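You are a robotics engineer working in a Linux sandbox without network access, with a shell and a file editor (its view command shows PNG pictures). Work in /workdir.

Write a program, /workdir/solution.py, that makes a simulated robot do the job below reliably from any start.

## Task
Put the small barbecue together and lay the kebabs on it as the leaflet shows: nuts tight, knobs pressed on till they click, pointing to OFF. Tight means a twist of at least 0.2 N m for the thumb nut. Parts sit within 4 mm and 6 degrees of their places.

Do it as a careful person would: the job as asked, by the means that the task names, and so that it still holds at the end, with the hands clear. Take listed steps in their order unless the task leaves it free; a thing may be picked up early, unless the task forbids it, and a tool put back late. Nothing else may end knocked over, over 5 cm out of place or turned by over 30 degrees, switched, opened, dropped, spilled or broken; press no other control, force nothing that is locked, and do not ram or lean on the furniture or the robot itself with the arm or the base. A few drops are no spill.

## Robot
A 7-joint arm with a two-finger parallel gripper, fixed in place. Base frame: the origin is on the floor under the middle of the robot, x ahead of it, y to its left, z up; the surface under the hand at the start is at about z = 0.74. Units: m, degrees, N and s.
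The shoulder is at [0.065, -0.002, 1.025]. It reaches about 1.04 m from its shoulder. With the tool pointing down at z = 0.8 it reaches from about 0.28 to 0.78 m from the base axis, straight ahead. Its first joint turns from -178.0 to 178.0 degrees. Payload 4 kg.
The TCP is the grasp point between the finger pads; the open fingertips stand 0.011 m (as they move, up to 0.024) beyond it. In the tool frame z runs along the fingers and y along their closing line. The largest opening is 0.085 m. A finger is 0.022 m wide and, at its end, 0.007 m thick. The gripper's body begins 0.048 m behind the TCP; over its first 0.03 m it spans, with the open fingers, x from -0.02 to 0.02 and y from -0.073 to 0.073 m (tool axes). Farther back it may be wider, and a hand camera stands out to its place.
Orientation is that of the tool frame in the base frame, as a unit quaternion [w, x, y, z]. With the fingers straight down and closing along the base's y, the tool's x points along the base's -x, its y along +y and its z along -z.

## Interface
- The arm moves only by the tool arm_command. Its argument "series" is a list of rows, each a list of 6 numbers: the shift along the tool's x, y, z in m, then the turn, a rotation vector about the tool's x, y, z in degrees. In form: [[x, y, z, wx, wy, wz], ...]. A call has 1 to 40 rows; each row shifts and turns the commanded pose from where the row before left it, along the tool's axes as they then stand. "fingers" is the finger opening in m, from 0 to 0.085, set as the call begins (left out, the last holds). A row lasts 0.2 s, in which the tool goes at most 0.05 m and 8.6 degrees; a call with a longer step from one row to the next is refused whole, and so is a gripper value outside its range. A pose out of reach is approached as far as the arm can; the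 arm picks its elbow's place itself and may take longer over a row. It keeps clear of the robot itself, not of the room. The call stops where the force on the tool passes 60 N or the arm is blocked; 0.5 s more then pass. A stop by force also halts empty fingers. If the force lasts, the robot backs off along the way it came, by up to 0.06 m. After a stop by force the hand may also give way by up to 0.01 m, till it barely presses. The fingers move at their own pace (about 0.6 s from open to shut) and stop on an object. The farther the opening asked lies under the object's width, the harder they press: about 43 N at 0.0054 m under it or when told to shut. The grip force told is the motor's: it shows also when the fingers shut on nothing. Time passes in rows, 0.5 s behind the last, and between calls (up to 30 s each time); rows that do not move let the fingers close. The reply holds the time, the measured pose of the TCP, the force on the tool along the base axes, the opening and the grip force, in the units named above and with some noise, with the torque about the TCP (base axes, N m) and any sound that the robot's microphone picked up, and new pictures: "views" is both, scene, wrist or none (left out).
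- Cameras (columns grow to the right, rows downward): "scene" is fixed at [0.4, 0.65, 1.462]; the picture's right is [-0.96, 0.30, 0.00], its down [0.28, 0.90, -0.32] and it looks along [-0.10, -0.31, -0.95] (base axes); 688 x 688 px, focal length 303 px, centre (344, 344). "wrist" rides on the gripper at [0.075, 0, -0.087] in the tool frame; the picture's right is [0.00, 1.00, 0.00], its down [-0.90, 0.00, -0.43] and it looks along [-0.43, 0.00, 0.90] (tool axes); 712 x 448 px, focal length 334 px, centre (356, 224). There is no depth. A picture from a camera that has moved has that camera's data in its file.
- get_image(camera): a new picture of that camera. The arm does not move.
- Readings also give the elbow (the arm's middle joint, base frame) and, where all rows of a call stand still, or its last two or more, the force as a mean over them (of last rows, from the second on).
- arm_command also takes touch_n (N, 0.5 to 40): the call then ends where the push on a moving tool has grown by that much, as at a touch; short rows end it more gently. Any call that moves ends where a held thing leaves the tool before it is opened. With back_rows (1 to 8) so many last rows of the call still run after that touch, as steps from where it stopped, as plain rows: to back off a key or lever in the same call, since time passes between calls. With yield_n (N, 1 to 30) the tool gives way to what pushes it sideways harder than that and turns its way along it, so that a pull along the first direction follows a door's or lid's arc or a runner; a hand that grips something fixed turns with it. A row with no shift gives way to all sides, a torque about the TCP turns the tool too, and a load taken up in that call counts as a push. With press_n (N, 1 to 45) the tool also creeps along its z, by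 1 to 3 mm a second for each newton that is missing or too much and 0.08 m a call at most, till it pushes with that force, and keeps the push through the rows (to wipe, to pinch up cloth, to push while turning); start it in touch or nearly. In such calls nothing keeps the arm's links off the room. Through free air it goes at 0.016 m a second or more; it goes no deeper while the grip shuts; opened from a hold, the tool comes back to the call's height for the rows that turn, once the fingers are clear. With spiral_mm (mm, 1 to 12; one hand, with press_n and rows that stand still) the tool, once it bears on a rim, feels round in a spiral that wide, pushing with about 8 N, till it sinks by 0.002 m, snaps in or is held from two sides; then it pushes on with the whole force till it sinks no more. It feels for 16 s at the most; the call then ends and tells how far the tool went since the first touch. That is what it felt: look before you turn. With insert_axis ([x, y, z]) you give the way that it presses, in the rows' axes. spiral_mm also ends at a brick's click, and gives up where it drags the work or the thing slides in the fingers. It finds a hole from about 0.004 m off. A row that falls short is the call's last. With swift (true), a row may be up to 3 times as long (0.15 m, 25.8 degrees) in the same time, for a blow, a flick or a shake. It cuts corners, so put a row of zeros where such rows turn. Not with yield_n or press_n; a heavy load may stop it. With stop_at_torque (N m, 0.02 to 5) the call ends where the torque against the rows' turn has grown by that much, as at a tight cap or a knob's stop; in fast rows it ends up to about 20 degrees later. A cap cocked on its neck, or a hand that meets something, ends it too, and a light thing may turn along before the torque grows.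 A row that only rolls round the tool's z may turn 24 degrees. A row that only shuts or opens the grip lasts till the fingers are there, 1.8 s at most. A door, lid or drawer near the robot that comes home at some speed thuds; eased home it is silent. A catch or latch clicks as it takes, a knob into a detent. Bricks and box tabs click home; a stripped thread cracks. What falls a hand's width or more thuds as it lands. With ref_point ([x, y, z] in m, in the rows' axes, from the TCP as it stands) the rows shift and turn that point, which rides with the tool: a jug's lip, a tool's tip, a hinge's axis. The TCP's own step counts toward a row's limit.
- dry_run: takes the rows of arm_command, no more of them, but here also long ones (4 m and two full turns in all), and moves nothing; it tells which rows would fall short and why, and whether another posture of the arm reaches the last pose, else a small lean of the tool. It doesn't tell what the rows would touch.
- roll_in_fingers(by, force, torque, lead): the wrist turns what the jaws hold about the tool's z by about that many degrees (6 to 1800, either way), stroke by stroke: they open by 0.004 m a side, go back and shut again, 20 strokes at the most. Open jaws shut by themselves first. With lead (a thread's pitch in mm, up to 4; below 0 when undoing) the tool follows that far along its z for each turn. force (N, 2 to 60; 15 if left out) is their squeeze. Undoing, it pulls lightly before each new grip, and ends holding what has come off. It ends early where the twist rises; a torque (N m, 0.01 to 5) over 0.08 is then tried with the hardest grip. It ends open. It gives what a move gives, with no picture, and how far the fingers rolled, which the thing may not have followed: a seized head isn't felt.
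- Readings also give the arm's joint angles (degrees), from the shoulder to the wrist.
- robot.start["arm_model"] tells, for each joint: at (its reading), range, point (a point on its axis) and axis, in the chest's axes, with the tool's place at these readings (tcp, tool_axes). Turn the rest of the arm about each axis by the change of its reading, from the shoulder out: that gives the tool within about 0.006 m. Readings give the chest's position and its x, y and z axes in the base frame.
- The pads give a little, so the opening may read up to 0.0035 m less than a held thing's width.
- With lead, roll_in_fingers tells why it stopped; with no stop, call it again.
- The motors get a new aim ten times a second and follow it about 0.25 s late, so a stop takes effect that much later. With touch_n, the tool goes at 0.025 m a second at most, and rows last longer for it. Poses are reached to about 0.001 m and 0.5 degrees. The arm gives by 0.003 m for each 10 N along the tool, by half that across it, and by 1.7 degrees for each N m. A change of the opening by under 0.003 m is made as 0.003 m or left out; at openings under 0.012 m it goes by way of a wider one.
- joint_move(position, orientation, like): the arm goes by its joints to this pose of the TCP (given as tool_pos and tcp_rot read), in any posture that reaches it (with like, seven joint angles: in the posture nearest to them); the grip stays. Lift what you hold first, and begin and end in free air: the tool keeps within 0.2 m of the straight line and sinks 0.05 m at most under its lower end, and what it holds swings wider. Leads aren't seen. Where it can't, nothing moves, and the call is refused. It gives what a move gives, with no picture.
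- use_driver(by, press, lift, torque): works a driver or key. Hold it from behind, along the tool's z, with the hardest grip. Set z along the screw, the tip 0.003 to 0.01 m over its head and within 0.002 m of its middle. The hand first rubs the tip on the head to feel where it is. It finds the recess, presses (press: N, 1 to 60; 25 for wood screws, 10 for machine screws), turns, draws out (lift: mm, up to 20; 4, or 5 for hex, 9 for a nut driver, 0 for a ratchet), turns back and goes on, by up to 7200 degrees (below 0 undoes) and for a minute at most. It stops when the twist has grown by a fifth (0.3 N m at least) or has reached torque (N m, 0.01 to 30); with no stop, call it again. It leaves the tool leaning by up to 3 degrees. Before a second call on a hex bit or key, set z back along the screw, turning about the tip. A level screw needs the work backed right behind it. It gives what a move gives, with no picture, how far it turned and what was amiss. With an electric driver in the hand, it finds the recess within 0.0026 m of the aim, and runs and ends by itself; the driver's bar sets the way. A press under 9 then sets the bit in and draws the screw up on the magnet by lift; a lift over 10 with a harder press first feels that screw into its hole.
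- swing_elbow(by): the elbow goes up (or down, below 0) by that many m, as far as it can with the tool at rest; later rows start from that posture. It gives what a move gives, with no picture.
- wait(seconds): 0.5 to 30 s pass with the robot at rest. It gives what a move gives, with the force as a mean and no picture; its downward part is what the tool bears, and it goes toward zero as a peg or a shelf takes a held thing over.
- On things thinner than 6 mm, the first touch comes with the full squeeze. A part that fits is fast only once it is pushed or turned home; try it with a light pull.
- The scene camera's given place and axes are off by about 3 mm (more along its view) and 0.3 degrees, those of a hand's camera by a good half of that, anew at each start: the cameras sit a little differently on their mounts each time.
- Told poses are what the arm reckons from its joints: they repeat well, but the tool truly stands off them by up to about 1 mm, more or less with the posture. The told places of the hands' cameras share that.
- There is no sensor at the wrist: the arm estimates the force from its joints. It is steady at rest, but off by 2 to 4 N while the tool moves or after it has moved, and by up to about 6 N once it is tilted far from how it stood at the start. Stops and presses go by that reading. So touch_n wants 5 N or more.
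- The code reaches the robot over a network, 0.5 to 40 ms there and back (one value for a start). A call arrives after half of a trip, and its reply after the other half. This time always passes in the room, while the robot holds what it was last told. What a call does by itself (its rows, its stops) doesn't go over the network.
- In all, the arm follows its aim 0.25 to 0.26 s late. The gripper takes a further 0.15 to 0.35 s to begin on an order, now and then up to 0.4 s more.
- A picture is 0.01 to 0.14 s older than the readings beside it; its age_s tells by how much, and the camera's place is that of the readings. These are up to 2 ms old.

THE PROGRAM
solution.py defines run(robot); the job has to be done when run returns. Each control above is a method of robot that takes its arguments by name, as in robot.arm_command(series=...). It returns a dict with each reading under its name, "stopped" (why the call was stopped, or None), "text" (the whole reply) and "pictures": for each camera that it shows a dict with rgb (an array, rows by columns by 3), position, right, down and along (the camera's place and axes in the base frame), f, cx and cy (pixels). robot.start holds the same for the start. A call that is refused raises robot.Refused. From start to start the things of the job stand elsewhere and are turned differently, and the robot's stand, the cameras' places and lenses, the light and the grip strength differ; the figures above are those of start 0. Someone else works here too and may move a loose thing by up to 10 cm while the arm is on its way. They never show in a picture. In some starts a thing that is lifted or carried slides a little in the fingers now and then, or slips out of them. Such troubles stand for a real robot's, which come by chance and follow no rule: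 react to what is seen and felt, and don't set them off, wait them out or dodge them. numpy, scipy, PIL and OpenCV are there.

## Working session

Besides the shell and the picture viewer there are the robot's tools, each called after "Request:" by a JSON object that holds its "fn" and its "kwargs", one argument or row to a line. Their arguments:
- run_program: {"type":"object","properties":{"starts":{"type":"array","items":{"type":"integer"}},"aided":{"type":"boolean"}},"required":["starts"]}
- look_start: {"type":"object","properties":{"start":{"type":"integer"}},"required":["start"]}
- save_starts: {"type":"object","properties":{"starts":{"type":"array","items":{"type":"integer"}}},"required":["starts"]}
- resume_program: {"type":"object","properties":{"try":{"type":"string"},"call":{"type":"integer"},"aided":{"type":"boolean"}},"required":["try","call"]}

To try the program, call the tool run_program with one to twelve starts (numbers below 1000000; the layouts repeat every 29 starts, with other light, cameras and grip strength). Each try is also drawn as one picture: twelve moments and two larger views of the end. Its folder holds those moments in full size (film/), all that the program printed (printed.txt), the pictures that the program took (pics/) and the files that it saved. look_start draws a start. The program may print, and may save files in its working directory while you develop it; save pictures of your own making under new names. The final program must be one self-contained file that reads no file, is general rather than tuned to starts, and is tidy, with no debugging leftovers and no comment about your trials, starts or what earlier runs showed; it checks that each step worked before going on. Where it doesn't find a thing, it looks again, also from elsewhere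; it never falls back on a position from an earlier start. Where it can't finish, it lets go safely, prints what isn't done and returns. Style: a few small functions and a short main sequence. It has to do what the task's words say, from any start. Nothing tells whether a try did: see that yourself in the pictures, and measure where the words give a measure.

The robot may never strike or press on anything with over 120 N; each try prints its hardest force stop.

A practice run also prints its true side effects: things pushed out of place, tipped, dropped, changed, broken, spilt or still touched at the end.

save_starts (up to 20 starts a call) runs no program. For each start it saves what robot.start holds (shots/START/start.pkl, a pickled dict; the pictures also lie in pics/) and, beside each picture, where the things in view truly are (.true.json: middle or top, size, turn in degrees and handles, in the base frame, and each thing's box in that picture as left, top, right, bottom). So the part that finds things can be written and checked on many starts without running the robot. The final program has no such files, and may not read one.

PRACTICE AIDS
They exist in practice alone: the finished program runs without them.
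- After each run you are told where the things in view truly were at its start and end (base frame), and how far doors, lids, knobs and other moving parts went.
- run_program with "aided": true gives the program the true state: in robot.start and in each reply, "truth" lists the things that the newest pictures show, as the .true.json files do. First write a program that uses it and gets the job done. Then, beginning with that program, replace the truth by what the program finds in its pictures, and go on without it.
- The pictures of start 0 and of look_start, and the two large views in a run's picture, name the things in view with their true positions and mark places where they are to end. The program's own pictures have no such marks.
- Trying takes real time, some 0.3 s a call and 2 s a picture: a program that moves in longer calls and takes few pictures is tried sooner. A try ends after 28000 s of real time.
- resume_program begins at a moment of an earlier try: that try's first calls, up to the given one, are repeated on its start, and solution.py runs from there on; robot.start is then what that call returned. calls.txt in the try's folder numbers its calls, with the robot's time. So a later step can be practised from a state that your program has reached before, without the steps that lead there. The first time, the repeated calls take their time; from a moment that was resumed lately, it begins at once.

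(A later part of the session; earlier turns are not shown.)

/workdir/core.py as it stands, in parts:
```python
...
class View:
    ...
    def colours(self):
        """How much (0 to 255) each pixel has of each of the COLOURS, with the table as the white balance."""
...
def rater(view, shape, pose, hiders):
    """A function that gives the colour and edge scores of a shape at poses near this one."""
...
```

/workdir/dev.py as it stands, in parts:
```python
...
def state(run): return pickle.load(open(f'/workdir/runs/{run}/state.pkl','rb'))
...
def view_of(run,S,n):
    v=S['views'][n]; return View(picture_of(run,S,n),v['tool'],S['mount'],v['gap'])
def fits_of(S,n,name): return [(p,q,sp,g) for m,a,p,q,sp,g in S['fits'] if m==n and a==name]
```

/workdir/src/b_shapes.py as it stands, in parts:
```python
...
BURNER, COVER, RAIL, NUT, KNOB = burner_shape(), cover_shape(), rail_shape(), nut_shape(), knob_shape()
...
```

```bash
cd /workdir && cat src/g_job.py hook.py mk.py lg.py sv.py
```

```text
# ---------------------------------------------------------------- the job

@dataclass(eq=False)
class Step:
    shape: Shape
    where: str
    seat: np.ndarray                    # in the barbecue's frame
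    hover: float                        # how far over the seat the part is lined up


TRAVEL = {NUT: 0.006, KNOB: 0.002}      # how far a part goes on once it rests on its seat
THREAD_PITCH_MM, NUT_TORQUE, KNOB_HEIGHT = 1.0, 0.3, 0.0205
STEPS = [
    *(Step(BURNER, where, frame(0, y, 0.026), 0.067) for where, y in BAYS.items()),
    *(Step(COVER, where, frame(0, y, 0.0505), 0.043) for where, y in BAYS.items()),
    *(Step(RAIL, where, frame(x, 0, RIM, rz=90), 0.026) for where, x in RAILS.items()),
    *(Step(NUT, f"{row} {side}", frame(x, y, 0.095), 0.014)
      for (row, x), (side, y) in product(RAILS.items(), STUDS.items())),
    *(Step(KNOB, where, frame(STEM_X, y, 0.045), 0.016) for where, y in BAYS.items()),
    Step(LAMB, "outer left", frame(-0.034, 0.075, 0.092), 0.02),
    Step(LAMB, "inner left", frame(-0.034, 0.025, 0.092), 0.02),
    Step(CHICKEN, "inner right", frame(-0.034, -0.025, 0.092), 0.02),
    Step(CHICKEN, "outer right", frame(-0.034, -0.075, 0.092), 0.02),
]
SAFE_HEIGHT, CLOSE_LIFT, DETOUR = 1.07, 0.045, 30


class Fitter:
    """Finds the parts, takes them and fits them."""

    def __init__(self, robot):
        self.arm, self.world = Arm(robot), World()
        self.held = None                # the thing in the jaws, with its pose in the tool's frame

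    # ---- getting about and looking round

    def travel(self, goal, floor=0.0):
        body = hand(self.arm.gap).hull
        if self.held:
            body = np.vstack([body, carry(self.held.pose, self.held.shape.hull)])
        outward, inward = route(self.arm.polar, to_polar(goal), body, self.world.things(), floor)
        if self.arm.follow(outward):
            self.arm.place_elbow(goal)
            if self.arm.follow(inward):
                return
        raise Setback(self.arm.reply["stopped"] or "the arm does not reach there")

    def look_from(self, pose):
        self.travel(into_reach(pose), SAFE_HEIGHT)
        return self.arm.look()

    def lookouts(self, places):
        """Views from high over places (x, y, lean) in the barbecue's frame."""
        for x, y, lean in places:
            pose = self.world.barbecue @ frame(x, y, SAFE_HEIGHT - TABLE_Z, ry=-lean) @ FACE_DOWN
            with suppress(Setback):
                yield self.look_from(pose)

    def find_barbecue(self):
        found, start = spot_barbecue(self.arm.overlook()), self.arm.polar[0]
        for turn in (0, 40, 80, -40, -80):
            if not found:
                view = self.look_from(from_polar(start + turn, 0.45, SAFE_HEIGHT, 0, -25, 0))
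                found = spot_barbecue(view) or spot_barbecue(self.arm.overlook())
        if not found:
            raise Setback("no barbecue in sight")
        return found.pose

    def get_bearings(self):
        """Finds the barbecue, the leaflet and the parts, and the camera's true place on the hand."""
        world, arm = self.world, self.arm
        arm.rise(max(0.0, SAFE_HEIGHT - arm.pose[2, 3]))
        arm.place_elbow(arm.pose)
        world.barbecue = self.find_barbecue()
        views = list(self.lookouts([(-0.12, 0.38, 5), (-0.12, 0.38, 35), (-0.12, -0.38, 35), (-0.12, -0.38, 5),
                                    (-0.12, 0, 5), (-0.05, 0, 32)]))
        leaflets = (spot_leaflet(view, world.barbecue) for view in reversed(views))
        leaflet = next(filter(None, leaflets), None) or spot_leaflet(arm.overlook(), world.barbecue)
        if not leaflet:
            raise Setback("no leaflet in sight")
        world.fixed = [Thing(BARBECUE, world.barbecue), leaflet]
        middle = carry(world.barbecue, (-0.03, 0, 0.06))
        for turn, distance in ((-100, 0.27), (0, 0.22), (100, 0.27)):
            with suppress(Setback):
                self.travel(viewpoint(middle, azimuth(middle) + turn, 12, distance, arm.mount))
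                views.append(arm.look())
        arm.mount, world.barbecue = calibrate(views, world.barbecue, arm.mount)
        world.fixed[0].pose = world.barbecue
        for view in views:
            view.camera = view.tool @ arm.mount
            world.update(view)
        world.surveys = views

    def find(self, step):
        """The part for a step that is easiest to take, with its grasp; looks round if none is known."""
        views = self.lookouts([(x, y, lean) for x, lean in ((-0.1, 25), (0.08, 25), (-0.2, 8))
                               for y in (0, 0.25, 0.5, -0.25, -0.5)])
        while True:
            choices = [(*self.best_grasp(thing, step), thing) for thing in self.world.loose
                       if thing.shape is step.shape]
            cost, grasp, thing = min(choices, key=lambda choice: choice[0], default=(np.inf, None, None))
            if cost < np.inf:
                return thing, grasp
            view = next(views, None)
            if view is None:
                raise Setback("none found that the hand can take")
            self.world.update(view)

    # ---- choosing how to hold

    def best_seat(self, step, grasp, but=None):
        """The effort of fitting a part held so, and the seat's pose that goes with it."""
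        things, opening = self.world.things(but), HOLDS[step.shape].opening
        return min(((effort(self.world.barbecue @ seat @ grasp, step.hover, opening, things), seat)
                    for seat in likenesses(step.shape, step.seat)), key=lambda choice: choice[0])

    def best_grasp(self, thing, step):
        """The cheapest grasp; one that needs setting the part down again costs a DETOUR."""
        best, things = (np.inf, None), [*self.world.things(but=thing), thing]
        for grasp in grasps(thing.shape):
            cost = grasp.cost
            if cost < best[0]:
                cost += effort(thing.pose @ grasp.approach, CLOSE_LIFT, HOLDS[thing.shape].opening, things)
            if cost < best[0]:
                cost += min(self.best_seat(step, grasp.closed, but=thing)[0], DETOUR)
            if cost < best[0]:
                best = cost, grasp
        return best

    # ---- taking and letting go

    def pick(self, step):
        arm, hold = self.arm, HOLDS[step.shape]
        thing, grasp = self.find(step)
        self.travel(into_reach(shifted(thing.pose @ grasp.approach, 0.14 * UP)))
        self.world.update(arm.look())
        thing, grasp = self.find(step)
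        arm.jaws(hold.opening)
        self.travel(shifted(thing.pose @ grasp.approach, CLOSE_LIFT * UP))
        expected = thing.pose
        self.world.update(arm.look())
        if thing not in self.world.loose or apart(thing.pose, expected) > 0.008:
            raise Setback("it is no longer where it was")
        arm.settle(shifted(thing.pose @ grasp.approach, 0.03 * UP))
        if not arm.move(thing.pose @ grasp.approach, 0.005, touch_n=10):
            raise Setback("the fingers met something on their way down")
        self.grip(step.shape)
        if not self.holds(step.shape) or arm.gap > hold.width + 0.004:
            raise Setback("the jaws did not get it")
        self.world.loose.remove(thing)
        self.held = Thing(step.shape, inverse(grasp.closed))
        arm.rise(0.02, 0.005)
        self.inspect()

    def grip(self, shape):
        """Shuts the jaws; a kebab gets the lightest squeeze that carries it."""
        if shape not in (LAMB, CHICKEN):
            return self.arm.jaws(0)
        for opening in (0.015, 0.0138, 0.0126):
            self.arm.jaws(HOLDS[shape].width + 0.006)
            self.arm.jaws(opening)
            if self.arm.reply["grip_force"] > 11.5:
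                return

    def holds(self, shape):
        return self.arm.reply["grip_force"] > 4 and self.arm.gap > HOLDS[shape].width - 0.003

    def inspect(self):
        """Takes a picture and measures how the held part sits in the jaws now."""
        held = self.held
        if not self.holds(held.shape):
            raise Setback("it slipped out of the jaws")
        view, spin = self.arm.look(), {NUT: 0, KNOB: 10}.get(held.shape, 0.2)
        pose, quality = refit(view, held.shape, view.tool @ held.pose,
                              (0.002, 0.0005, 0.0007, 0.5, 0.7, spin), (0.007, 0.002, 0.005, 3, 7, 2 * spin))
        if quality > CONVINCING:
            held.pose = inverse(view.tool) @ pose
        return view

    def release(self, shape):
        """Opens the jaws and takes the hand up and away."""
        self.held = None
        self.arm.jaws(HOLDS[shape].opening)
        self.arm.rise(0.08)
        self.arm.jaws(OPEN)

    def set_down(self, step):
        """Lays the held part on a free spot from which it can be taken straight to its seat."""
        shape, grasp, things = self.held.shape, inverse(self.held.pose), self.world.things()
        now = self.arm.pose @ self.held.pose
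        poses = [frame(*place, rz=turn) for place in table_places(0.03) for turn in range(0, 360, 20)
                 if 0.3 < np.linalg.norm(place[:2] - SHOULDER[:2]) < 0.65]
        poses.sort(key=lambda pose: apart(pose, now) + abs(wrap(heading(pose) - heading(now))) / 900)
        footprint = grid(*(span(half + 0.02, 4) for half in shape.hull.max(axis=0)[:2]), 0)
        for pose in poses:
            if (clearance(carry(pose, shape.hull), things) >= 0.03 and self.world.on_table(carry(pose, footprint))
                    and effort(pose @ grasp, CLOSE_LIFT, HOLDS[shape].opening, things) < 3
                    and self.best_grasp(Thing(shape, pose), step)[0] < 5):
                self.travel(shifted(pose @ grasp, 0.03 * UP))
                self.inspect()
                self.arm.move(shifted(pose, 0.015 * UP) @ inverse(self.held.pose))
                self.lower(0.015)
                self.release(shape)
                self.world.loose.append(Thing(shape, pose))
                return
        raise Setback("no free spot to set it down")

    # ---- fitting

    def line_up(self, step, seat):
        """Brings the held part exactly over its seat; gives the seat's pose as seen from there."""
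        arm, held = self.arm, self.held
        self.travel(into_reach(shifted(self.world.barbecue @ seat, (step.hover + 0.03) * UP) @ inverse(held.pose)))
        for _ in range(5):
            view = self.inspect()
            part = view.tool @ held.pose
            target = self.world.barbecue_in(view, [Thing(held.shape, part)]) @ seat
            hover = shifted(target, step.hover * UP)
            error = numbers(inverse(hover) @ part)
            if (abs(error) < (0.0006, 0.0006, 0.003, 1.5, 1.5, 1.5 if held.shape in (NUT, KNOB) else 0.25)).all():
                break
            if self.best_seat(step, inverse(held.pose))[0] == np.inf:
                raise Setback("it has slid too far in the jaws")
            arm.move(hover @ inverse(part) @ arm.aim)
        return target

    def lower(self, depth):
        self.arm.move(shifted(self.arm.aim, -(depth + 0.001) * UP), 0.004, touch_n=8)

    def height_over(self, target):
        return (self.arm.pose @ self.held.pose)[2, 3] - target[2, 3]

    def insert(self, target):
        """Lowers the held part into its seat, and feels for the way in if it catches."""
        self.lower(self.height_over(target))
        if self.height_over(target) > 0.004 and self.held.shape in (RAIL, NUT, KNOB):
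            self.arm.press(8, spiral_mm=3)
        if self.height_over(target) > 0.004 or not self.holds(self.held.shape):
            raise Setback("it does not go into its seat")

    def click_on(self, target):
        """Lets go of the knob on its stem and presses on its top until it clicks."""
        arm, clicks = self.arm, self.arm.clicks
        self.insert(target)
        top = arm.pose @ self.held.pose @ frame(z=KNOB_HEIGHT)
        arm.press(10)
        self.held = None
        arm.jaws(HOLDS[KNOB].opening)
        if arm.clicks == clicks:
            arm.rise(0.04)
            arm.jaws(0)
            pose = self.upright(top[:3, 3], heading(target) + 180, fingertip(0))
            self.travel(shifted(pose, 0.015 * UP))
            arm.settle(shifted(pose, 0.008 * UP))
            arm.move(shifted(pose, -0.004 * UP), 0.002, touch_n=8)
            for force in (18, 27, 36, 45):
                if arm.clicks == clicks:
                    arm.press(force, 8)
            if arm.clicks == clicks:
                arm.move(shifted(arm.pose, -0.0025 * UP), 0.0005)
        arm.rise(0.03)
        if arm.clicks == clicks:
            raise Setback("it does not click")

    def upright(self, point, turn, depth):
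        """The most upright tool pose in reach with the point that deep along the fingers."""
        poses = (frame(*point, rz=azimuth(point)) @ frame(ry=-lean) @ frame(rz=wrap(turn - azimuth(point), 180))
                 @ FACE_DOWN @ frame(z=-depth) for lean in range(0, 30, 2))
        pose = next(filter(in_reach, poses), None)
        if pose is None:
            raise Setback("it is out of reach")
        return pose

    def screw_down(self, target):
        """Sets the nut on its stud and runs it down until it is tight."""
        arm = self.arm
        self.insert(target)
        self.held = None
        arm.jaws(HOLDS[NUT].opening)
        pose = self.upright(carry(target, (0, 0, 0.01)), azimuth(target[:3, 3]), 0.018)
        arm.follow(between(arm.polar, to_polar(pose), 0.01, 6))
        arm.settle(pose)
        for _ in range(8):
            arm.call("roll_in_fingers", by=1800, force=15, torque=NUT_TORQUE, lead=THREAD_PITCH_MM)
            arm.aim = arm.pose
            if "rose to the torque" in arm.reply["text"]:
                return
        raise Setback("it does not get tight")

    def confirm(self, step, seat):
        """Checks in a picture that the part sits in its seat."""
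        view = self.arm.look()
        target = self.world.barbecue_in(view) @ seat
        spin = {NUT: 0, KNOB: 8}.get(step.shape, 1)
        pose, quality = refit(view, step.shape, target, (0.002, 0.002, 0.0015, 1, 1, spin),
                              (0.01, 0.005, 0.004, 4, 3, 2 * spin), self.world.fixed)
        error = abs(numbers(inverse(target) @ pose))
        if quality < CONVINCING:
            raise Setback("it is not seen in its seat")
        if np.linalg.norm(error[:3]) > 0.0035 or error[3:].max() > 4:
            self.world.loose.append(Thing(step.shape, pose))
            raise Setback("it sits askew")
        self.world.fixed.append(Thing(step.shape, self.world.barbecue @ seat))

    def attempt(self, step):
        for _ in range(3):
            if not self.held:
                self.pick(step)
            cost, seat = self.best_seat(step, inverse(self.held.pose))
            if cost < np.inf:
                break
            self.set_down(step)
        else:
            raise Setback("no grip suits its seat")
        fasten = {KNOB: self.click_on, NUT: self.screw_down}.get(step.shape, self.insert)
        fasten(self.line_up(step, seat))
        self.release(step.shape)
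        self.confirm(step, shifted(seat, -TRAVEL.get(step.shape, 0) * UP))

    def recover(self, step):
        """Gets the hand free after a setback; a part still held is set down, to be taken afresh."""
        if self.held and self.holds(step.shape):
            self.arm.rise(min(step.hover + 0.01, max(0.0, 0.92 - self.arm.pose[2, 3])))
            with suppress(Setback):
                return self.set_down(step)
        if not (self.held and self.holds(step.shape)):
            self.release(step.shape)
            self.world.update(self.arm.look())

    def do(self, step):
        for _ in range(8):
            try:
                return self.attempt(step)
            except Setback as setback:
                print(f"{step.shape.name}, {step.where}: {setback}")
                self.recover(step)
        raise Setback(f"the {step.where} {step.shape.name} could not be fitted")

    def withdraw(self):
        self.arm.rise(max(0.0, SAFE_HEIGHT - self.arm.pose[2, 3]))


def run(robot):
    fitter, open_steps = Fitter(robot), list(STEPS)
    try:
        fitter.get_bearings()
        while open_steps:
            fitter.do(open_steps[0])
            open_steps.pop(0)
    except Setback as setback:
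        print(f"Stopped: {setback}. Not done:", ", ".join(f"{s.where} {s.shape.name}" for s in open_steps))
    fitter.withdraw()


# ======================= development hooks (not part of the final program)
import pickle as _pk, time as _tm, traceback as _tb
_LOG = open("log.txt", "w")
_state = {"n": 0, "f": None}
def _t(): return _state["f"].arm.reply["time"]
def _log(*a): print(f"{_t():7.1f}", *a, file=_LOG, flush=True)
def _mm(p): return (numbers(p) * [1e3, 1e3, 1e3, 1, 1, 1]).round(1).tolist()
_KEYS = ('time','tool_pos','tcp_rot','force','mean force','ft_torque','finger_gap','grip_force','joint angles','elbow','chest position','chest axes')
class _Robot:
    def __init__(s, r): s._r, s.start, s.Refused, s.calls = r, r.start, r.Refused, 0
    def __getattr__(s, name):
        def call(**kw):
            r = getattr(s._r, name)(**kw); s.calls += 1
            if name != "get_image":
                extra = [l for l in r["text"].split("\n") if l.split(":")[0] not in _KEYS and not l.startswith("joints allow")]
                o = {k: v for k, v in kw.items() if k not in ("series", "insert_axis")}
                print(f"{r['time']:7.1f}   #{s.calls} {name[:4]} {len(kw.get('series', ()))} {o} p{r['tool_pos']} F{r['force']} g{r['finger_gap']}/{r['grip_force']} j{r['joint angles']}", *extra, file=_LOG, flush=True)
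            else: _state["n"] = s.calls
            return r
        return call
_fit, _FITS, _VIEWS = fit, [], {}
def fit(view, shape, pose, spread, hiders=(), count=200):
    p, q = _fit(view, shape, pose, spread, hiders, count)
    _FITS.append((getattr(view, "n", -1), shape.name, inverse(view.camera) @ p, q, np.array(spread), inverse(view.camera) @ pose))
    if _state.get("say"): _log("     fit", getattr(view, "n", -1), shape.name, _mm(inverse(pose) @ p), round(q, 2))
    return p, q
_init = View.__init__
def _vinit(s, picture, tool=None, mount=None, gap=None):
    _init(s, picture, tool, mount, gap); s.n = picture.setdefault("n", _state["n"]); _VIEWS[s.n] = dict(tool=tool, mount=mount, gap=gap)
View.__init__ = _vinit
def _wrap(cls, name, after=None, say=False):
    f = getattr(cls, name)
    def g(s, *a, **k):
        _log(name, *[f"{x.where} {x.shape.name}" for x in a if isinstance(x, Step)]); old = _state.get("say"); _state["say"] = say
        try: r = f(s, *a, **k)
        except Setback as e: _log("SETBACK in", name, e); raise
        finally: _state["say"] = old
        if after: after(s, r, *a)
        return r
    setattr(cls, name, g)
def _dump(f):
    w = f.world
    _pk.dump(dict(mount=f.arm.mount, told=f.arm.told_mount, barbecue=w.barbecue, fixed=[(t.shape.name, t.pose) for t in w.fixed], loose=[(t.shape.name, t.pose) for t in w.loose], fits=_FITS, views=_VIEWS, first=_state.get("first")), open("state.pkl", "wb"))
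def _bear(f, r):
    _state["first"] = [(t.shape.name, t.pose) for t in f.world.things()]
    _log("mount", _mm(inverse(f.arm.told_mount) @ f.arm.mount), "bbq", _mm(f.world.barbecue), [sum(t.shape is s for t in f.world.loose) for s in COUNTS]); _dump(f)
_wrap(Fitter, "get_bearings", _bear)
_wrap(Fitter, "find", lambda f, r, st: _log("  found", _mm(r[0].pose), "grasp", _mm(r[1].approach @ FACE_DOWN), round(r[1].cost, 1)))
for _n in ("pick", "set_down", "recover", "click_on", "screw_down"): _wrap(Fitter, _n)
for _n in ("inspect", "line_up", "confirm"): _wrap(Fitter, _n, say=True)
_wrap(Fitter, "insert", lambda f, r, t: _log("  left", _mm(inverse(t) @ f.arm.pose @ f.held.pose)))
_wrap(Fitter, "do", lambda f, r, st: _dump(f))
_finit = Fitter.__init__
def _fi(s, robot): _finit(s, robot); _state["f"] = s
Fitter.__init__ = _fi
_run = run
def run(robot):
    t0 = _tm.time()
    try: _run(_Robot(robot))
    except Exception: print(_tb.format_exc()[-900:])
    _dump(_state["f"]); print("sim", _t(), "real", round(_tm.time() - t0), "cpu", round(_tm.process_time()), "MB", __import__("resource").getrusage(0).ru_maxrss >> 10)
import sys,glob
s=''.join(open(f).read() for f in sorted(glob.glob('/workdir/src/*.py')))
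if sys.argv[1]!='final': s+=open('/workdir/hook.py').read()+'\n'+'\n'.join(sys.argv[2:])+'\n'
open('/workdir/solution.py','w').write(s); compile(s,'s','exec'); print(len(s.splitlines()))
import sys,re
run=sys.argv[1]; a,b=float(sys.argv[2]),float(sys.argv[3]); keep=sys.argv[4] if len(sys.argv)>4 else '.'
for l in open(f'/workdir/runs/{run}/log.txt'):
    try: t=float(l.split()[0])
    except: continue
    if a<=t<=b and re.search(keep,l):
        l=re.sub(r' j\[.*?\]','',l) if 'J' not in keep else l
        l=re.sub(r'stops so far: \d+ ?','',l).replace('the commanded pose is now the measured one','')
        print(re.sub(r' +',' ',l.replace(', ',',').strip())[:230])
# show logged fits: sv.py run scale cols call...
from dev import *
run=sys.argv[1]; k=float(sys.argv[2]); cols=int(sys.argv[3]); S=state(run); ids=wrist_ids(run); out=[];lab=[]
ALL={**BYNAME,'barbecue':BARBECUE,'leaflet':LEAFLET}
for n in map(int,sys.argv[4:]):
    v=view_of(run,S,n); last={}
    for m,name,p,q,sp,g in S['fits']:
        if m==n and q>last.get(name,(0,-1))[1]+.05: last[name]=(p,q)
    out.append(draw(v,[(ALL[a],v.camera@p,round(q,2)) for a,(p,q) in last.items()],k)); lab.append(n)
sheet(out,'a',cols,1,lab)
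```

```bash
cd /workdir; cat dev.py; ls runs | tail -15; ls runs/014_start29
```

```text
import glob,time,types,sys
from tl import load,sheet,crop,pickle,json
def build(upto='y'): return ''.join(open(f).read() for f in sorted(glob.glob('/workdir/src/*.py')) if f.split('/')[-1][0]<=upto)
open('/workdir/core.py','w').write(build())
from core import *
MOUNT0=frame(.07547,.00025,-.08815)@frame(ry=-25.5)@frame(rz=90)
def draw(view,items,k=1,spots=False):
    im=cv2.resize(view.rgb.astype(np.uint8),None,fx=k,fy=k,interpolation=cv2.INTER_CUBIC)
    for sh,pose,*lab in items:
        pl=inverse(view.camera)@pose; p,a,f=edges_seen(pl,sh.edges)
        for u in view.pixels(p[f&view.look_up(p)[2]]): cv2.circle(im,tuple((((u+.5)*k-.5)*16).astype(int)),12,(255,0,255),-1,shift=4)
        if lab: cv2.putText(im,str(lab[0]),tuple((view.pixels(pl[:3,3]).clip(-999,9999)*k).astype(int)+5),0,.4,(255,255,0))
    return im
BYNAME={s.name:s for s in COUNTS}
def true_thing(t):
    s=BYNAME[t['name']]; yaw=t['yaw']+(0 if s is RAIL else 90)
    return Thing(s,frame(*t['centre'][:2],t['foot_top_z'][0],rz=yaw))
def pic(run,n,kind='wrist'):
    f=glob.glob(f'/workdir/runs/{run}/pics/{n:03d}_{kind}.png')[0]
    p=json.load(open(f[:-3]+'json')); p['rgb']=cv2.imread(f)[...,::-1].copy(); return p
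def wrist_ids(run): return sorted(int(f.split('/')[-1][:3]) for f in glob.glob(f'/workdir/runs/{run}/pics/*_wrist.png'))
def state(run): return pickle.load(open(f'/workdir/runs/{run}/state.pkl','rb'))
ALL={**BYNAME,'barbecue':BARBECUE,'leaflet':LEAFLET}
def picture_of(run,S,n):
    ids=wrist_ids(run)[1:]; ns=sorted(m for m,v in S['views'].items() if v['tool'] is not None)
    return pic(run,ids[ns.index(n)])
def view_of(run,S,n):
    v=S['views'][n]; return View(picture_of(run,S,n),v['tool'],S['mount'],v['gap'])
def fits_of(S,n,name): return [(p,q,sp,g) for m,a,p,q,sp,g in S['fits'] if m==n and a==name]
012_start0
013_start1
013_start10
014_start29
014_start34
014_start38
014_start40
014_start41
014_start43
014_start44
014_start45
014_start53
014_start54
014_start55
014_start56
calls.txt
film
film.png
log.txt
pics
printed.txt
solution.py
state.pkl
```

```bash
cd /workdir && for s in 29 34 38 40 41 43 44 45 53 54 55 56; do echo "== $s"; grep SETBACK runs/014_start$s/log.txt | grep -v "in do\|in pick the jaws" | cut -c1-100 | head -14; tail -1 runs/014_start$s/printed.txt; done
```

```text
== 29
  178.1 SETBACK in pick it is no longer where it was
  740.2 SETBACK in confirm it is not seen in its seat
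  784.5 SETBACK in insert it does not go into its seat
  784.5 SETBACK in screw_down it does not go into its seat
  836.7 SETBACK in insert it does not go into its seat
  836.7 SETBACK in screw_down it does not go into its seat
  894.4 SETBACK in insert it does not go into its seat
  894.4 SETBACK in screw_down it does not go into its seat
  955.3 SETBACK in insert it does not go into its seat
  955.3 SETBACK in screw_down it does not go into its seat
 1006.1 SETBACK in insert it does not go into its seat
 1006.1 SETBACK in screw_down it does not go into its seat
 1059.3 SETBACK in insert it does not go into its seat
 1059.3 SETBACK in screw_down it does not go into its seat
sim 1129.3 real 2248 cpu 48 MB 257
== 34
sim 1635.3 real 2638 cpu 61 MB 252
== 38
 1349.7 SETBACK in insert it does not go into its seat
 1442.3 SETBACK in find none found that the hand can take
 1442.3 SETBACK in pick none found that the hand can take
 1540.9 SETBACK in find none found that the hand can take
 1540.9 SETBACK in pick none found that the hand can take
 1637.8 SETBACK in find none found that the hand can take
 1637.8 SETBACK in pick none found that the hand can take
 1734.6 SETBACK in find none found that the hand can take
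 1734.6 SETBACK in pick none found that the hand can take
 1832.0 SETBACK in find none found that the hand can take
 1832.0 SETBACK in pick none found that the hand can take
 1929.1 SETBACK in find none found that the hand can take
 1929.1 SETBACK in pick none found that the hand can take
 2026.7 SETBACK in find none found that the hand can take
sim 2034.0 real 3144 cpu 48 MB 261
== 40
  196.4 SETBACK in insert it does not go into its seat
  780.6 SETBACK in pick the fingers met something on their way down
 1484.6 SETBACK in confirm it sits askew
sim 1556.5 real 2642 cpu 71 MB 258
== 41
  295.6 SETBACK in pick it is no longer where it was
 1435.7 SETBACK in insert it does not go into its seat
 1514.2 SETBACK in confirm it sits askew
sim 1548.4 real 2650 cpu 81 MB 255
== 43
  138.8 SETBACK in inspect it slipped out of the jaws
  138.8 SETBACK in pick it slipped out of the jaws
  191.2 SETBACK in line_up stopped in row 4: the held thing left the tool; the commanded pose is now
  532.8 SETBACK in inspect it slipped out of the jaws
  532.8 SETBACK in pick it slipped out of the jaws
 1107.7 SETBACK in find none found that the hand can take
 1107.7 SETBACK in pick none found that the hand can take
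 1244.6 SETBACK in find none found that the hand can take
 1244.6 SETBACK in pick none found that the hand can take
 1379.7 SETBACK in find none found that the hand can take
 1379.7 SETBACK in pick none found that the hand can take
 1519.2 SETBACK in find none found that the hand can take
 1519.2 SETBACK in pick none found that the hand can take
 1656.5 SETBACK in find none found that the hand can take
sim 2065.8 real 3253 cpu 324 MB 247
== 44
 1028.0 SETBACK in insert it does not go into its seat
 1028.0 SETBACK in screw_down it does not go into its seat
 1542.8 SETBACK in confirm it sits askew
sim 1586.2 real 2680 cpu 46 MB 253
== 45
 1242.1 SETBACK in pick it is no longer where it was
sim 1453.0 real 2543 cpu 47 MB 255
== 53
  180.3 SETBACK in line_up stopped in row 8: the held thing left the tool; the commanded pose is now
  273.8 SETBACK in find none found that the hand can take
  273.8 SETBACK in pick none found that the hand can take
  305.9 SETBACK in pick it is no longer where it was
  404.3 SETBACK in find none found that the hand can take
  404.3 SETBACK in pick none found that the hand can take
  499.9 SETBACK in find none found that the hand can take
  499.9 SETBACK in pick none found that the hand can take
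  532.1 SETBACK in pick it is no longer where it was
  631.1 SETBACK in find none found that the hand can take
  631.1 SETBACK in pick none found that the hand can take
  725.8 SETBACK in find none found that the hand can take
  725.8 SETBACK in pick none found that the hand can take
sim 733.5 real 1074 cpu 46 MB 248
== 54
  140.5 SETBACK in insert it does not go into its seat
  254.2 SETBACK in insert it does not go into its seat
sim 1551.5 real 2627 cpu 52 MB 258
== 55
  147.4 SETBACK in insert it does not go into its seat
  158.1 SETBACK in inspect it slipped out of the jaws
  158.1 SETBACK in set_down it slipped out of the jaws
  213.2 SETBACK in insert it does not go into its seat
  261.8 SETBACK in insert it does not go into its seat
  315.2 SETBACK in insert it does not go into its seat
  368.6 SETBACK in insert it does not go into its seat
  420.6 SETBACK in insert it does not go into its seat
  473.0 SETBACK in insert it does not go into its seat
sim 499.5 real 894 cpu 35 MB 253
== 56
 1423.1 SETBACK in confirm it sits askew
sim 1460.0 real 2501 cpu 47 MB 252
```

```bash
cd /workdir && python3 lg.py 014_start29 520 745; cat runs/014_start29/printed.txt | tail -30 | cut -c1-200
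```

```text
520.9 #217 arm_ 5 {} p[0.1697,0.3268,0.8129] F[0.6,-0.9,0.7] g0.0371/0.1
522.0 #219 arm_ 2 {} p[0.1697,0.3269,0.7978] F[1.3,-0.4,-0.2] g0.0371/0.1
522.9 #220 arm_ 2 {} p[0.1697,0.327,0.798] F[1.4,-0.2,-0.2] g0.0371/0.2
524.8 #221 arm_ 7 {'touch_n': 10} p[0.1701,0.3272,0.7682] F[1.3,1.0,0.3] g0.0371/0.2
526.7 #222 arm_ 5 {'fingers': 0.0} p[0.1701,0.3273,0.7683] F[1.3,1.1,0.7] g0.0256/38.9
528.4 #223 arm_ 6 {} p[0.1699,0.3272,0.7881] F[1.2,0.8,-0.9] g0.0256/38.7
528.4 inspect
528.4 fit 224 thumb nut [-0.3,0.2,0.1,-0.1,0.0,0.0] 1.0
528.4 fit 224 thumb nut [-0.2,0.1,0.2,-0.6,0.0,0.0] 1.0
528.4 line_up back right thumb nut
533.0 #225 arm_ 19 {} p[0.331,0.2211,0.9065] F[0.7,0.0,0.5] g0.0256/38.4
535.9 #226 arm_ 12 {} p[0.5693,0.4167,0.9071] F[0.6,-0.4,-0.9] g0.0256/39.0
535.9 inspect
535.9 fit 227 thumb nut [-0.0,-0.0,0.1,-0.1,0.0,0.0] 0.99
535.9 fit 227 thumb nut [0.6,-0.1,0.8,-0.4,-0.4,0.0] 0.99
535.9 fit 227 barbecue [-1.3,0.8,0.3,0.0,0.0,0.0] 0.64
537.4 #228 arm_ 4 {} p[0.5689,0.4151,0.8763] F[2.1,1.4,-0.4] g0.0256/38.7
537.4 inspect
537.4 fit 229 thumb nut [0.0,0.1,0.1,0.0,0.1,0.0] 1.0
537.4 fit 229 thumb nut [0.1,0.1,0.3,0.3,0.2,-0.0] 1.0
537.4 fit 229 barbecue [0.6,0.4,0.0,0.0,0.0,-0.0] 0.67
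538.5 #230 arm_ 2 {} p[0.5692,0.417,0.8761] F[1.5,-0.1,0.2] g0.0256/38.8
538.5 inspect
538.5 fit 231 thumb nut [0.0,-0.0,0.1,0.0,0.1,0.0] 1.0
538.5 fit 231 thumb nut [-0.1,0.0,0.1,0.1,0.4,0.0] 1.0
538.5 fit 231 barbecue [0.7,0.1,-0.0,0.0,0.0,-0.0] 0.67
539.7 #232 arm_ 2 {} p[0.5708,0.4167,0.8761] F[0.2,-0.3,0.8] g0.0256/38.2
539.7 inspect
539.7 fit 233 thumb nut [0.0,0.0,0.0,0.0,0.0,-0.0] 1.0
539.7 fit 233 thumb nut [-0.1,0.1,-0.0,0.5,0.2,-0.0] 1.0
539.7 fit 233 barbecue [0.6,0.1,-0.1,0.0,0.0,-0.0] 0.68
540.8 #234 arm_ 2 {} p[0.5703,0.4164,0.8766] F[1.0,-0.2,0.2] g0.0256/38.6
540.8 inspect
540.8 fit 235 thumb nut [-0.0,0.0,0.0,0.0,0.0,-0.0] 1.0
540.8 fit 235 thumb nut [0.0,0.2,0.0,0.5,0.0,0.0] 1.0
540.8 fit 235 barbecue [0.5,-0.1,-0.1,0.0,0.0,-0.0] 0.69
540.8 screw_down
540.8 insert
542.5 #236 arm_ 5 {'touch_n': 8} p[0.5699,0.4167,0.8634] F[-0.1,0.1,4.7] g0.0253/39.1
542.5 left [-0.0,0.3,1.6,-0.3,-0.2,-0.4]
544.9 #237 arm_ 5 {'fingers': 0.037} p[0.5699,0.4167,0.8634] F[0.8,0.8,0.4] g0.0371/0.1
546.2 #238 arm_ 4 {} p[0.5705,0.4165,0.8604] F[1.3,0.1,0.9] g0.0371/0.1
547.1 #239 arm_ 2 {} p[0.5697,0.4167,0.8617] F[1.9,-0.1,0.2] g0.0371/0.0
548.0 #240 arm_ 2 {} p[0.5697,0.4167,0.8615] F[1.8,-0.2,0.2] g0.0371/0.1
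548.9 #241 arm_ 2 {} p[0.5705,0.4165,0.8615] F[2.4,1.6,0.4] g0.0371/0.0
611.2 #242 roll 0 {'by': 1800,'force': 15,'torque': 0.3,'lead': 1.0} p[0.5702,0.4169,0.8582] F[0.5,0.9,0.9] g0.0381/0.1 fingers rolled: 890.0 strokes: 6
684.6 #243 roll 0 {'by': 1800,'force': 15,'torque': 0.3,'lead': 1.0} p[0.5699,0.4162,0.8552] F[0.9,0.1,0.2] g0.0381/0.0 fingers rolled: 900.0 strokes: 6
734.4 #244 roll 0 {'by': 1800,'force': 15,'torque': 0.3,'lead': 1.0} p[0.5699,0.4164,0.8544] F[1.6,-1.5,1.3] g0.0381/0.0 fingers rolled: 373.0 strokes: 5 stopped: the twist at the wrist rose to the torque asked for
735.9 #245 arm_ 5 {'fingers': 0.037} p[0.5699,0.4164,0.8543] F[1.8,-1.5,1.3] g0.0381/0.0
737.9 #246 arm_ 7 {} p[0.5703,0.4168,0.9349] F[1.0,0.2,0.8] g0.0381/0.0
740.2 #247 arm_ 5 {'fingers': 0.085} p[0.5703,0.4168,0.9349] F[0.8,0.3,0.7] g0.0851/0.1
740.2 confirm back right thumb nut
740.2 fit 248 barbecue [-0.7,1.1,-0.1,0.0,0.0,-0.0] 0.88
740.2 fit 248 thumb nut [1.3,0.3,0.3,0.3,0.3,-0.0] 0.68
740.2 fit 248 thumb nut [1.7,0.9,1.2,3.1,0.1,-0.0] 0.67
740.2 SETBACK in confirm it is not seen in its seat
740.2 recover back right thumb nut
742.7 #249 arm_ 5 {'fingers': 0.037} p[0.5703,0.4168,0.9349] F[0.8,0.1,0.7] g0.0371/0.1
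744.6 #250 arm_ 7 {} p[0.57,0.4171,1.0155] F[1.2,-0.2,0.4] g0.0371/0.1
flame cover, right: it is no longer where it was
thumb nut, back right: it is not seen in its seat
thumb nut, back right: it does not go into its seat
thumb nut, back right: it does not go into its seat
thumb nut, back right: it does not go into its seat
thumb nut, back right: it does not go into its seat
thumb nut, back right: it does not go into its seat
thumb nut, back right: it does not go into its seat
thumb nut, back right: it does not go into its seat
Stopped: the back right thumb nut could not be fitted. Not done: back right thumb nut, front left thumb nut, front right thumb nut, left gas knob, right gas knob, outer left lamb kebab, inner left lam
sim 1129.3 real 2248 cpu 48 MB 257
```

```bash
cd /workdir && python3 sv.py 014_start29 2 1 248 && cat tl.py; for s in 29 34 38 40 41 43 44 45 53 54 55 56; do grep -A3 " confirm" runs/014_start$s/log.txt | grep "fit" | grep -v barbecue | awk '{printf "%s:%s ", $4, $NF}'; echo; done
```

```text
import pickle, json, numpy as np, cv2
def load(i):
    d=pickle.load(open(f'/workdir/shots/{i}/start.pkl','rb'))
    t=json.load(open(f'/workdir/shots/{i}/pics/000_scene.true.json'))['things']
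    return d,t
def proj(p,P):
    d=np.asarray(P,float)-np.asarray(p['position'])
    z=d@np.asarray(p['along'])
    return np.stack([p['cx']+p['f']*(d@np.asarray(p['right']))/z,p['cy']+p['f']*(d@np.asarray(p['down']))/z],-1)
def ortho(p,x0,x1,y0,y1,z,res):
    xs=np.arange(x1,x0,-res); ys=np.arange(y1,y0,-res)
    X,Y=np.meshgrid(xs,ys,indexing='ij')
    uv=proj(p,np.stack([X,Y,np.full_like(X,z)],-1)).astype(np.float32)
    return cv2.remap(p['rgb'],uv[...,0]-.5,uv[...,1]-.5,cv2.INTER_CUBIC)
def shots(run): return pickle.load(open(f'/workdir/runs/{run}/shots.pkl','rb'))
def sheet(ims,name,cols=2,scale=1,labels=None):
    out=[]
    for k,im in enumerate(ims):
        im=cv2.resize(np.ascontiguousarray(im[...,::-1]),None,fx=scale,fy=scale,interpolation=cv2.INTER_CUBIC if scale>=1 else cv2.INTER_AREA)
        cv2.putText(im,str(labels[k] if labels is not None else k),(4,18),0,.6,(0,255,255),2); out.append(im)
    while len(out)%cols: out.append(out[0]*0)
    cv2.imwrite(f'/workdir/v/{name}.png',np.vstack([np.hstack(out[k:k+cols]) for k in range(0,len(out),cols)]))
def ray(p,u,v):
    r=np.array(p['along'])+np.array(p['right'])*(u-p['cx'])/p['f']+np.array(p['down'])*(v-p['cy'])/p['f']
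    return r/np.linalg.norm(r)
def tri(obs):
    A=np.zeros((3,3));b=np.zeros(3)
    for p,u,v in obs:
        r=ray(p,u,v);M=np.eye(3)-np.outer(r,r);A+=M;b+=M@np.array(p['position'])
    X=np.linalg.solve(A,b)
    return X,[np.round(proj(p,X)-(u,v),1).tolist() for p,u,v in obs]
def crop(p,u,v,w,h,k):
    im=p['rgb'] if isinstance(p,dict) else p
    M=np.array([[1/k,0,u-w/2-.5+.5/k],[0,1/k,v-h/2-.5+.5/k]])
    return cv2.warpAffine(im,M,(w*k,h*k),flags=cv2.INTER_CUBIC|cv2.WARP_INVERSE_MAP)
burner:1.0 burner:1.0 burner:0.95 burner:0.97 flame:1.0 flame:1.0 flame:1.0 flame:1.0 skewer:0.84 skewer:0.84 skewer:0.84 skewer:0.84 thumb:0.98 thumb:0.98 thumb:0.68 thumb:0.67 
burner:0.99 burner:0.99 burner:1.0 burner:1.0 flame:1.0 flame:1.0 flame:1.0 flame:1.0 skewer:0.95 skewer:0.95 skewer:0.98 skewer:0.98 thumb:0.97 thumb:0.97 thumb:0.96 thumb:0.97 thumb:0.99 thumb:0.99 thumb:0.93 thumb:0.96 gas:0.97 gas:0.97 gas:0.96 gas:0.95 lamb:0.99 lamb:0.99 lamb:0.96 lamb:0.96 
burner:0.99 burner:1.0 burner:0.99 burner:1.0 flame:1.0 flame:1.0 flame:0.99 flame:0.99 skewer:0.87 skewer:0.87 skewer:0.91 skewer:0.91 thumb:0.95 thumb:0.95 thumb:0.97 thumb:0.97 thumb:0.97 thumb:0.97 thumb:0.97 thumb:0.99 gas:0.94 gas:0.94 gas:0.93 gas:0.93 lamb:0.99 lamb:0.99 
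burner:1.0 burner:0.99 burner:1.0 burner:1.0 flame:1.0 flame:1.0 flame:1.0 flame:1.0 skewer:0.94 skewer:0.94 skewer:0.92 skewer:0.92 thumb:0.96 thumb:0.97 thumb:0.98 thumb:0.98 thumb:0.93 thumb:0.95 thumb:1.0 thumb:0.99 gas:0.94 gas:0.94 gas:0.97 gas:0.97 lamb:0.95 lamb:0.96 lamb:0.99 lamb:0.99 chicken:0.98 chicken:0.98 chicken:0.94 chicken:0.97 chicken:0.98 chicken:0.98 
burner:0.99 burner:1.0 burner:0.98 burner:0.99 flame:1.0 flame:1.0 flame:1.0 flame:1.0 skewer:0.88 skewer:0.88 skewer:0.9 skewer:0.9 thumb:0.99 thumb:0.99 thumb:0.99 thumb:0.99 thumb:0.96 thumb:0.96 thumb:0.93 thumb:0.96 gas:0.98 gas:0.97 gas:0.94 gas:0.95 lamb:0.98 lamb:0.98 lamb:0.98 lamb:0.98 chicken:0.98 chicken:0.98 chicken:0.96 chicken:0.97 chicken:0.98 chicken:0.96 
burner:0.99 burner:0.99 burner:1.0 burner:0.99 flame:1.0 flame:1.0 flame:1.0 flame:1.0 skewer:0.86 skewer:0.86 skewer:0.84 skewer:0.84 thumb:0.96 thumb:0.97 thumb:0.89 thumb:0.94 thumb:0.96 thumb:0.97 
burner:1.0 burner:1.0 burner:1.0 burner:0.99 flame:1.0 flame:1.0 flame:1.0 flame:1.0 skewer:0.91 skewer:0.91 skewer:0.94 skewer:0.94 thumb:0.95 thumb:0.95 thumb:0.95 thumb:0.99 thumb:0.98 thumb:0.98 thumb:0.92 thumb:0.94 gas:0.98 gas:0.99 gas:0.97 gas:0.97 lamb:0.96 lamb:0.96 lamb:0.99 lamb:0.99 chicken:0.98 chicken:0.98 chicken:0.97 chicken:0.97 chicken:0.97 chicken:0.97 
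burner:0.99 burner:0.99 burner:1.0 burner:1.0 flame:1.0 flame:1.0 flame:0.99 flame:0.98 skewer:0.89 skewer:0.89 skewer:0.86 skewer:0.86 thumb:0.92 thumb:0.97 thumb:0.91 thumb:0.94 thumb:0.97 thumb:0.97 thumb:0.96 thumb:0.96 gas:0.97 gas:0.96 gas:0.95 gas:0.95 lamb:0.99 lamb:0.99 lamb:0.98 lamb:0.98 chicken:0.98 chicken:0.96 chicken:0.98 chicken:0.98 
burner:0.98 burner:1.0 burner:0.99 burner:0.99 flame:1.0 flame:1.0 
burner:0.98 burner:1.0 burner:0.98 burner:0.99 flame:1.0 flame:0.97 flame:1.0 flame:1.0 skewer:0.92 skewer:0.92 skewer:0.89 skewer:0.89 thumb:0.97 thumb:0.96 thumb:0.99 thumb:0.99 thumb:0.98 thumb:0.98 thumb:0.95 thumb:0.97 gas:0.96 gas:0.96 gas:0.95 gas:0.95 lamb:0.95 lamb:0.95 lamb:0.98 lamb:0.98 chicken:0.97 chicken:0.97 chicken:0.94 chicken:0.94 
burner:0.99 burner:1.0 burner:0.99 burner:1.0 
burner:0.99 burner:1.0 burner:1.0 burner:1.0 flame:1.0 flame:1.0 flame:1.0 flame:1.0 skewer:0.79 skewer:0.79 skewer:0.82 skewer:0.83 thumb:0.96 thumb:0.95 thumb:0.96 thumb:0.98 thumb:0.94 thumb:0.94 thumb:0.96 thumb:0.98 gas:0.98 gas:0.98 gas:0.98 gas:0.98 lamb:0.99 lamb:0.99 lamb:0.96 lamb:0.96 chicken:0.98 chicken:0.98 chicken:0.97 chicken:0.97 chicken:0.96 chicken:0.96 
```

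View /workdir/v/a.png

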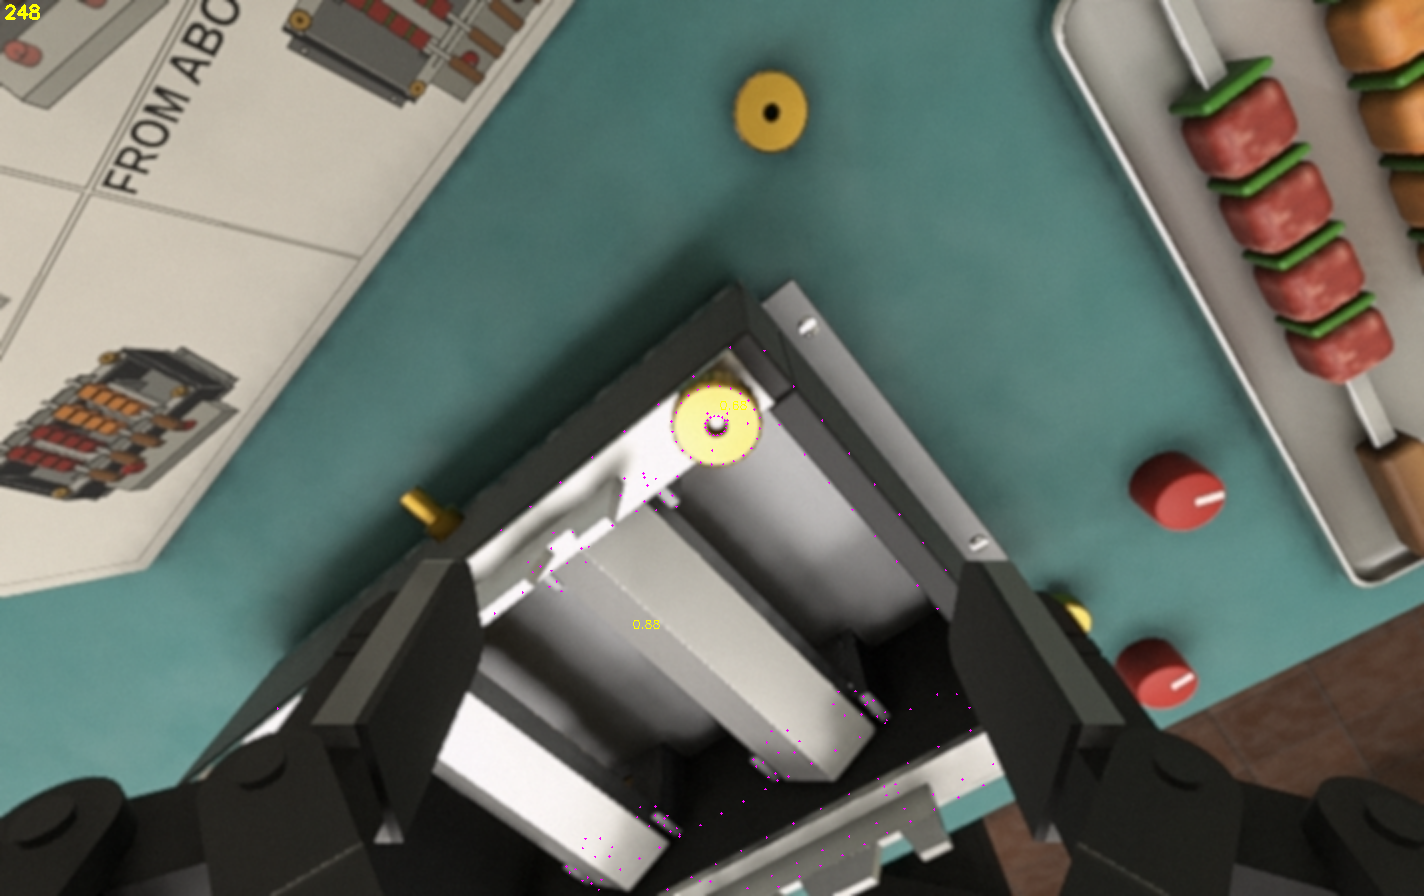

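```bash
cd /workdir && cat > /tmp/a.py <<'E'
from dev import *
run='014_start29';S=state(run);v=view_of(run,S,248)
print(v.rgb[222,358],v.rgb[212,345],v.colours[:,222,358],v.colours[:,212,345])
p=fits_of(S,248,'thumb nut')[0][0]
print(rater(v,NUT.alone,v.camera@p,[])((v.camera@p)[None]))
E
PYTHONPATH=. python3 /tmp/a.py; python3 lg.py 014_start55 118 160;
```

```text
119.9 #62 arm_ 5 {'fingers': 0.085} p[0.6699,0.1691,0.8709] F[0.7,0.7,-1.6] g0.0848/0.1
119.9 confirm right burner tube
119.9 fit 63 barbecue [0.2,0.1,-0.1,0.0,0.0,0.0] 0.95
119.9 fit 63 burner tube [-0.5,0.1,-1.6,0.1,1.0,0.4] 0.99
119.9 fit 63 burner tube [-1.0,0.0,-3.6,-0.3,2.7,0.4] 1.0
119.9 do left flame cover
119.9 pick left flame cover
119.9 find left flame cover
119.9 found [592.6,444.3,740.0,0.0,0.0,17.3] grasp [57.9,1.4,31.0,-8.0,-12.0,0.8] 7.6
123.6 #64 arm_ 12 {} p[0.6445,0.4592,0.9105] F[0.1,-0.3,-1.7] g0.0848/0.0
123.6 find left flame cover
123.6 found [592.6,444.3,740.0,0.0,0.0,17.3] grasp [57.9,1.4,31.0,-8.0,-12.0,0.8] 7.6
126.0 #66 arm_ 5 {'fingers': 0.061} p[0.6447,0.4588,0.9109] F[0.1,0.2,-1.7] g0.0608/0.1
127.5 #67 arm_ 5 {} p[0.6484,0.4622,0.8156] F[0.5,-0.1,-1.6] g0.0608/0.0
128.7 #69 arm_ 2 {} p[0.6483,0.4628,0.8004] F[-0.5,0.2,-1.3] g0.0608/0.1
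129.6 #70 arm_ 2 {} p[0.6476,0.4629,0.8016] F[-1.0,0.6,-1.8] g0.0608/0.0
130.5 #71 arm_ 2 {} p[0.6476,0.4627,0.8011] F[-0.9,0.2,-1.6] g0.0608/0.0
132.6 #72 arm_ 8 {'touch_n': 10} p[0.6476,0.462,0.7708] F[0.3,-0.6,-1.3] g0.0608/0.2
134.5 #73 arm_ 5 {'fingers': 0.0} p[0.6474,0.4626,0.7702] F[0.3,-0.5,-1.6] g0.0504/40.3
136.0 #74 arm_ 5 {} p[0.6472,0.4631,0.7902] F[0.5,-0.5,-2.9] g0.0504/40.6
136.0 inspect
136.0 fit 75 flame cover [-0.5,-0.5,0.3,0.4,-0.4,-0.1] 0.39
136.0 fit 75 flame cover [-0.5,-0.3,0.3,0.6,-0.9,-0.6] 0.41
136.0 line_up left flame cover
139.8 #76 arm_ 12 {} p[0.7113,0.3016,0.9104] F[-0.7,-0.3,-3.1] g0.0504/40.9
141.5 #77 arm_ 2 {} p[0.712,0.3001,0.8937] F[-0.7,0.0,-2.7] g0.0504/41.0
141.5 inspect
141.5 fit 78 flame cover [-0.8,-0.5,0.3,0.3,-0.3,-0.2] 0.99
141.5 fit 78 flame cover [-0.8,-0.2,0.8,0.8,-0.2,-0.4] 0.99
141.5 fit 78 barbecue [0.2,0.1,-0.1,0.0,0.0,-0.0] 0.9
143.0 #79 arm_ 4 {} p[0.7127,0.3018,0.8631] F[-1.5,-1.0,-1.9] g0.0504/41.1
143.0 inspect
143.0 fit 80 flame cover [0.1,0.0,0.0,0.1,-0.1,-0.1] 0.99
143.0 fit 80 flame cover [0.1,0.2,0.3,0.4,0.0,-0.3] 0.99
143.0 fit 80 barbecue [-0.2,0.1,0.1,0.0,0.0,-0.0] 0.83
144.1 #81 arm_ 2 {} p[0.712,0.3016,0.8631] F[-0.7,-1.0,-2.0] g0.0504/41.0
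144.1 inspect
144.1 fit 82 flame cover [0.0,0.1,0.0,0.1,-0.1,-0.1] 0.99
144.1 fit 82 flame cover [-0.1,0.2,0.3,0.2,0.2,-0.2] 0.99
144.1 fit 82 barbecue [0.1,-0.0,-0.0,0.0,0.0,-0.0] 0.87
144.1 insert
147.4 #83 arm_ 13 {'touch_n': 8} p[0.7129,0.3015,0.8238] F[-5.1,-1.6,2.9] g0.0504/41.0
147.4 SETBACK in insert it does not go into its seat
147.4 recover left flame cover
148.7 #84 arm_ 5 {} p[0.7127,0.3018,0.8754] F[-1.6,-0.8,-0.6] g0.0164/3.0 stopped in row 5: the held thing left the tool;
148.7 set_down left flame cover
156.6 #85 arm_ 29 {} p[0.4636,0.4424,0.9004] F[0.5,0.2,-1.1] g0.0/32.8
158.1 #86 arm_ 5 {} p[0.4622,0.4419,0.8001] F[0.2,-0.2,-1.5] g0.0/32.4
158.1 inspect
158.1 SETBACK in inspect it slipped out of the jaws
158.1 SETBACK in set_down it slipped out of the jawsTraceback (most recent call last):
  File "/tmp/a.py", line 1, in <module>
    from dev import *
  File "/workdir/dev.py", line 2, in <module>
    from tl import load,sheet,crop,pickle,json
  File "/workdir/tl.py", line 1, in <module>
    import pickle, json, numpy as np, cv2
ModuleNotFoundError: No module named 'cv2'
```

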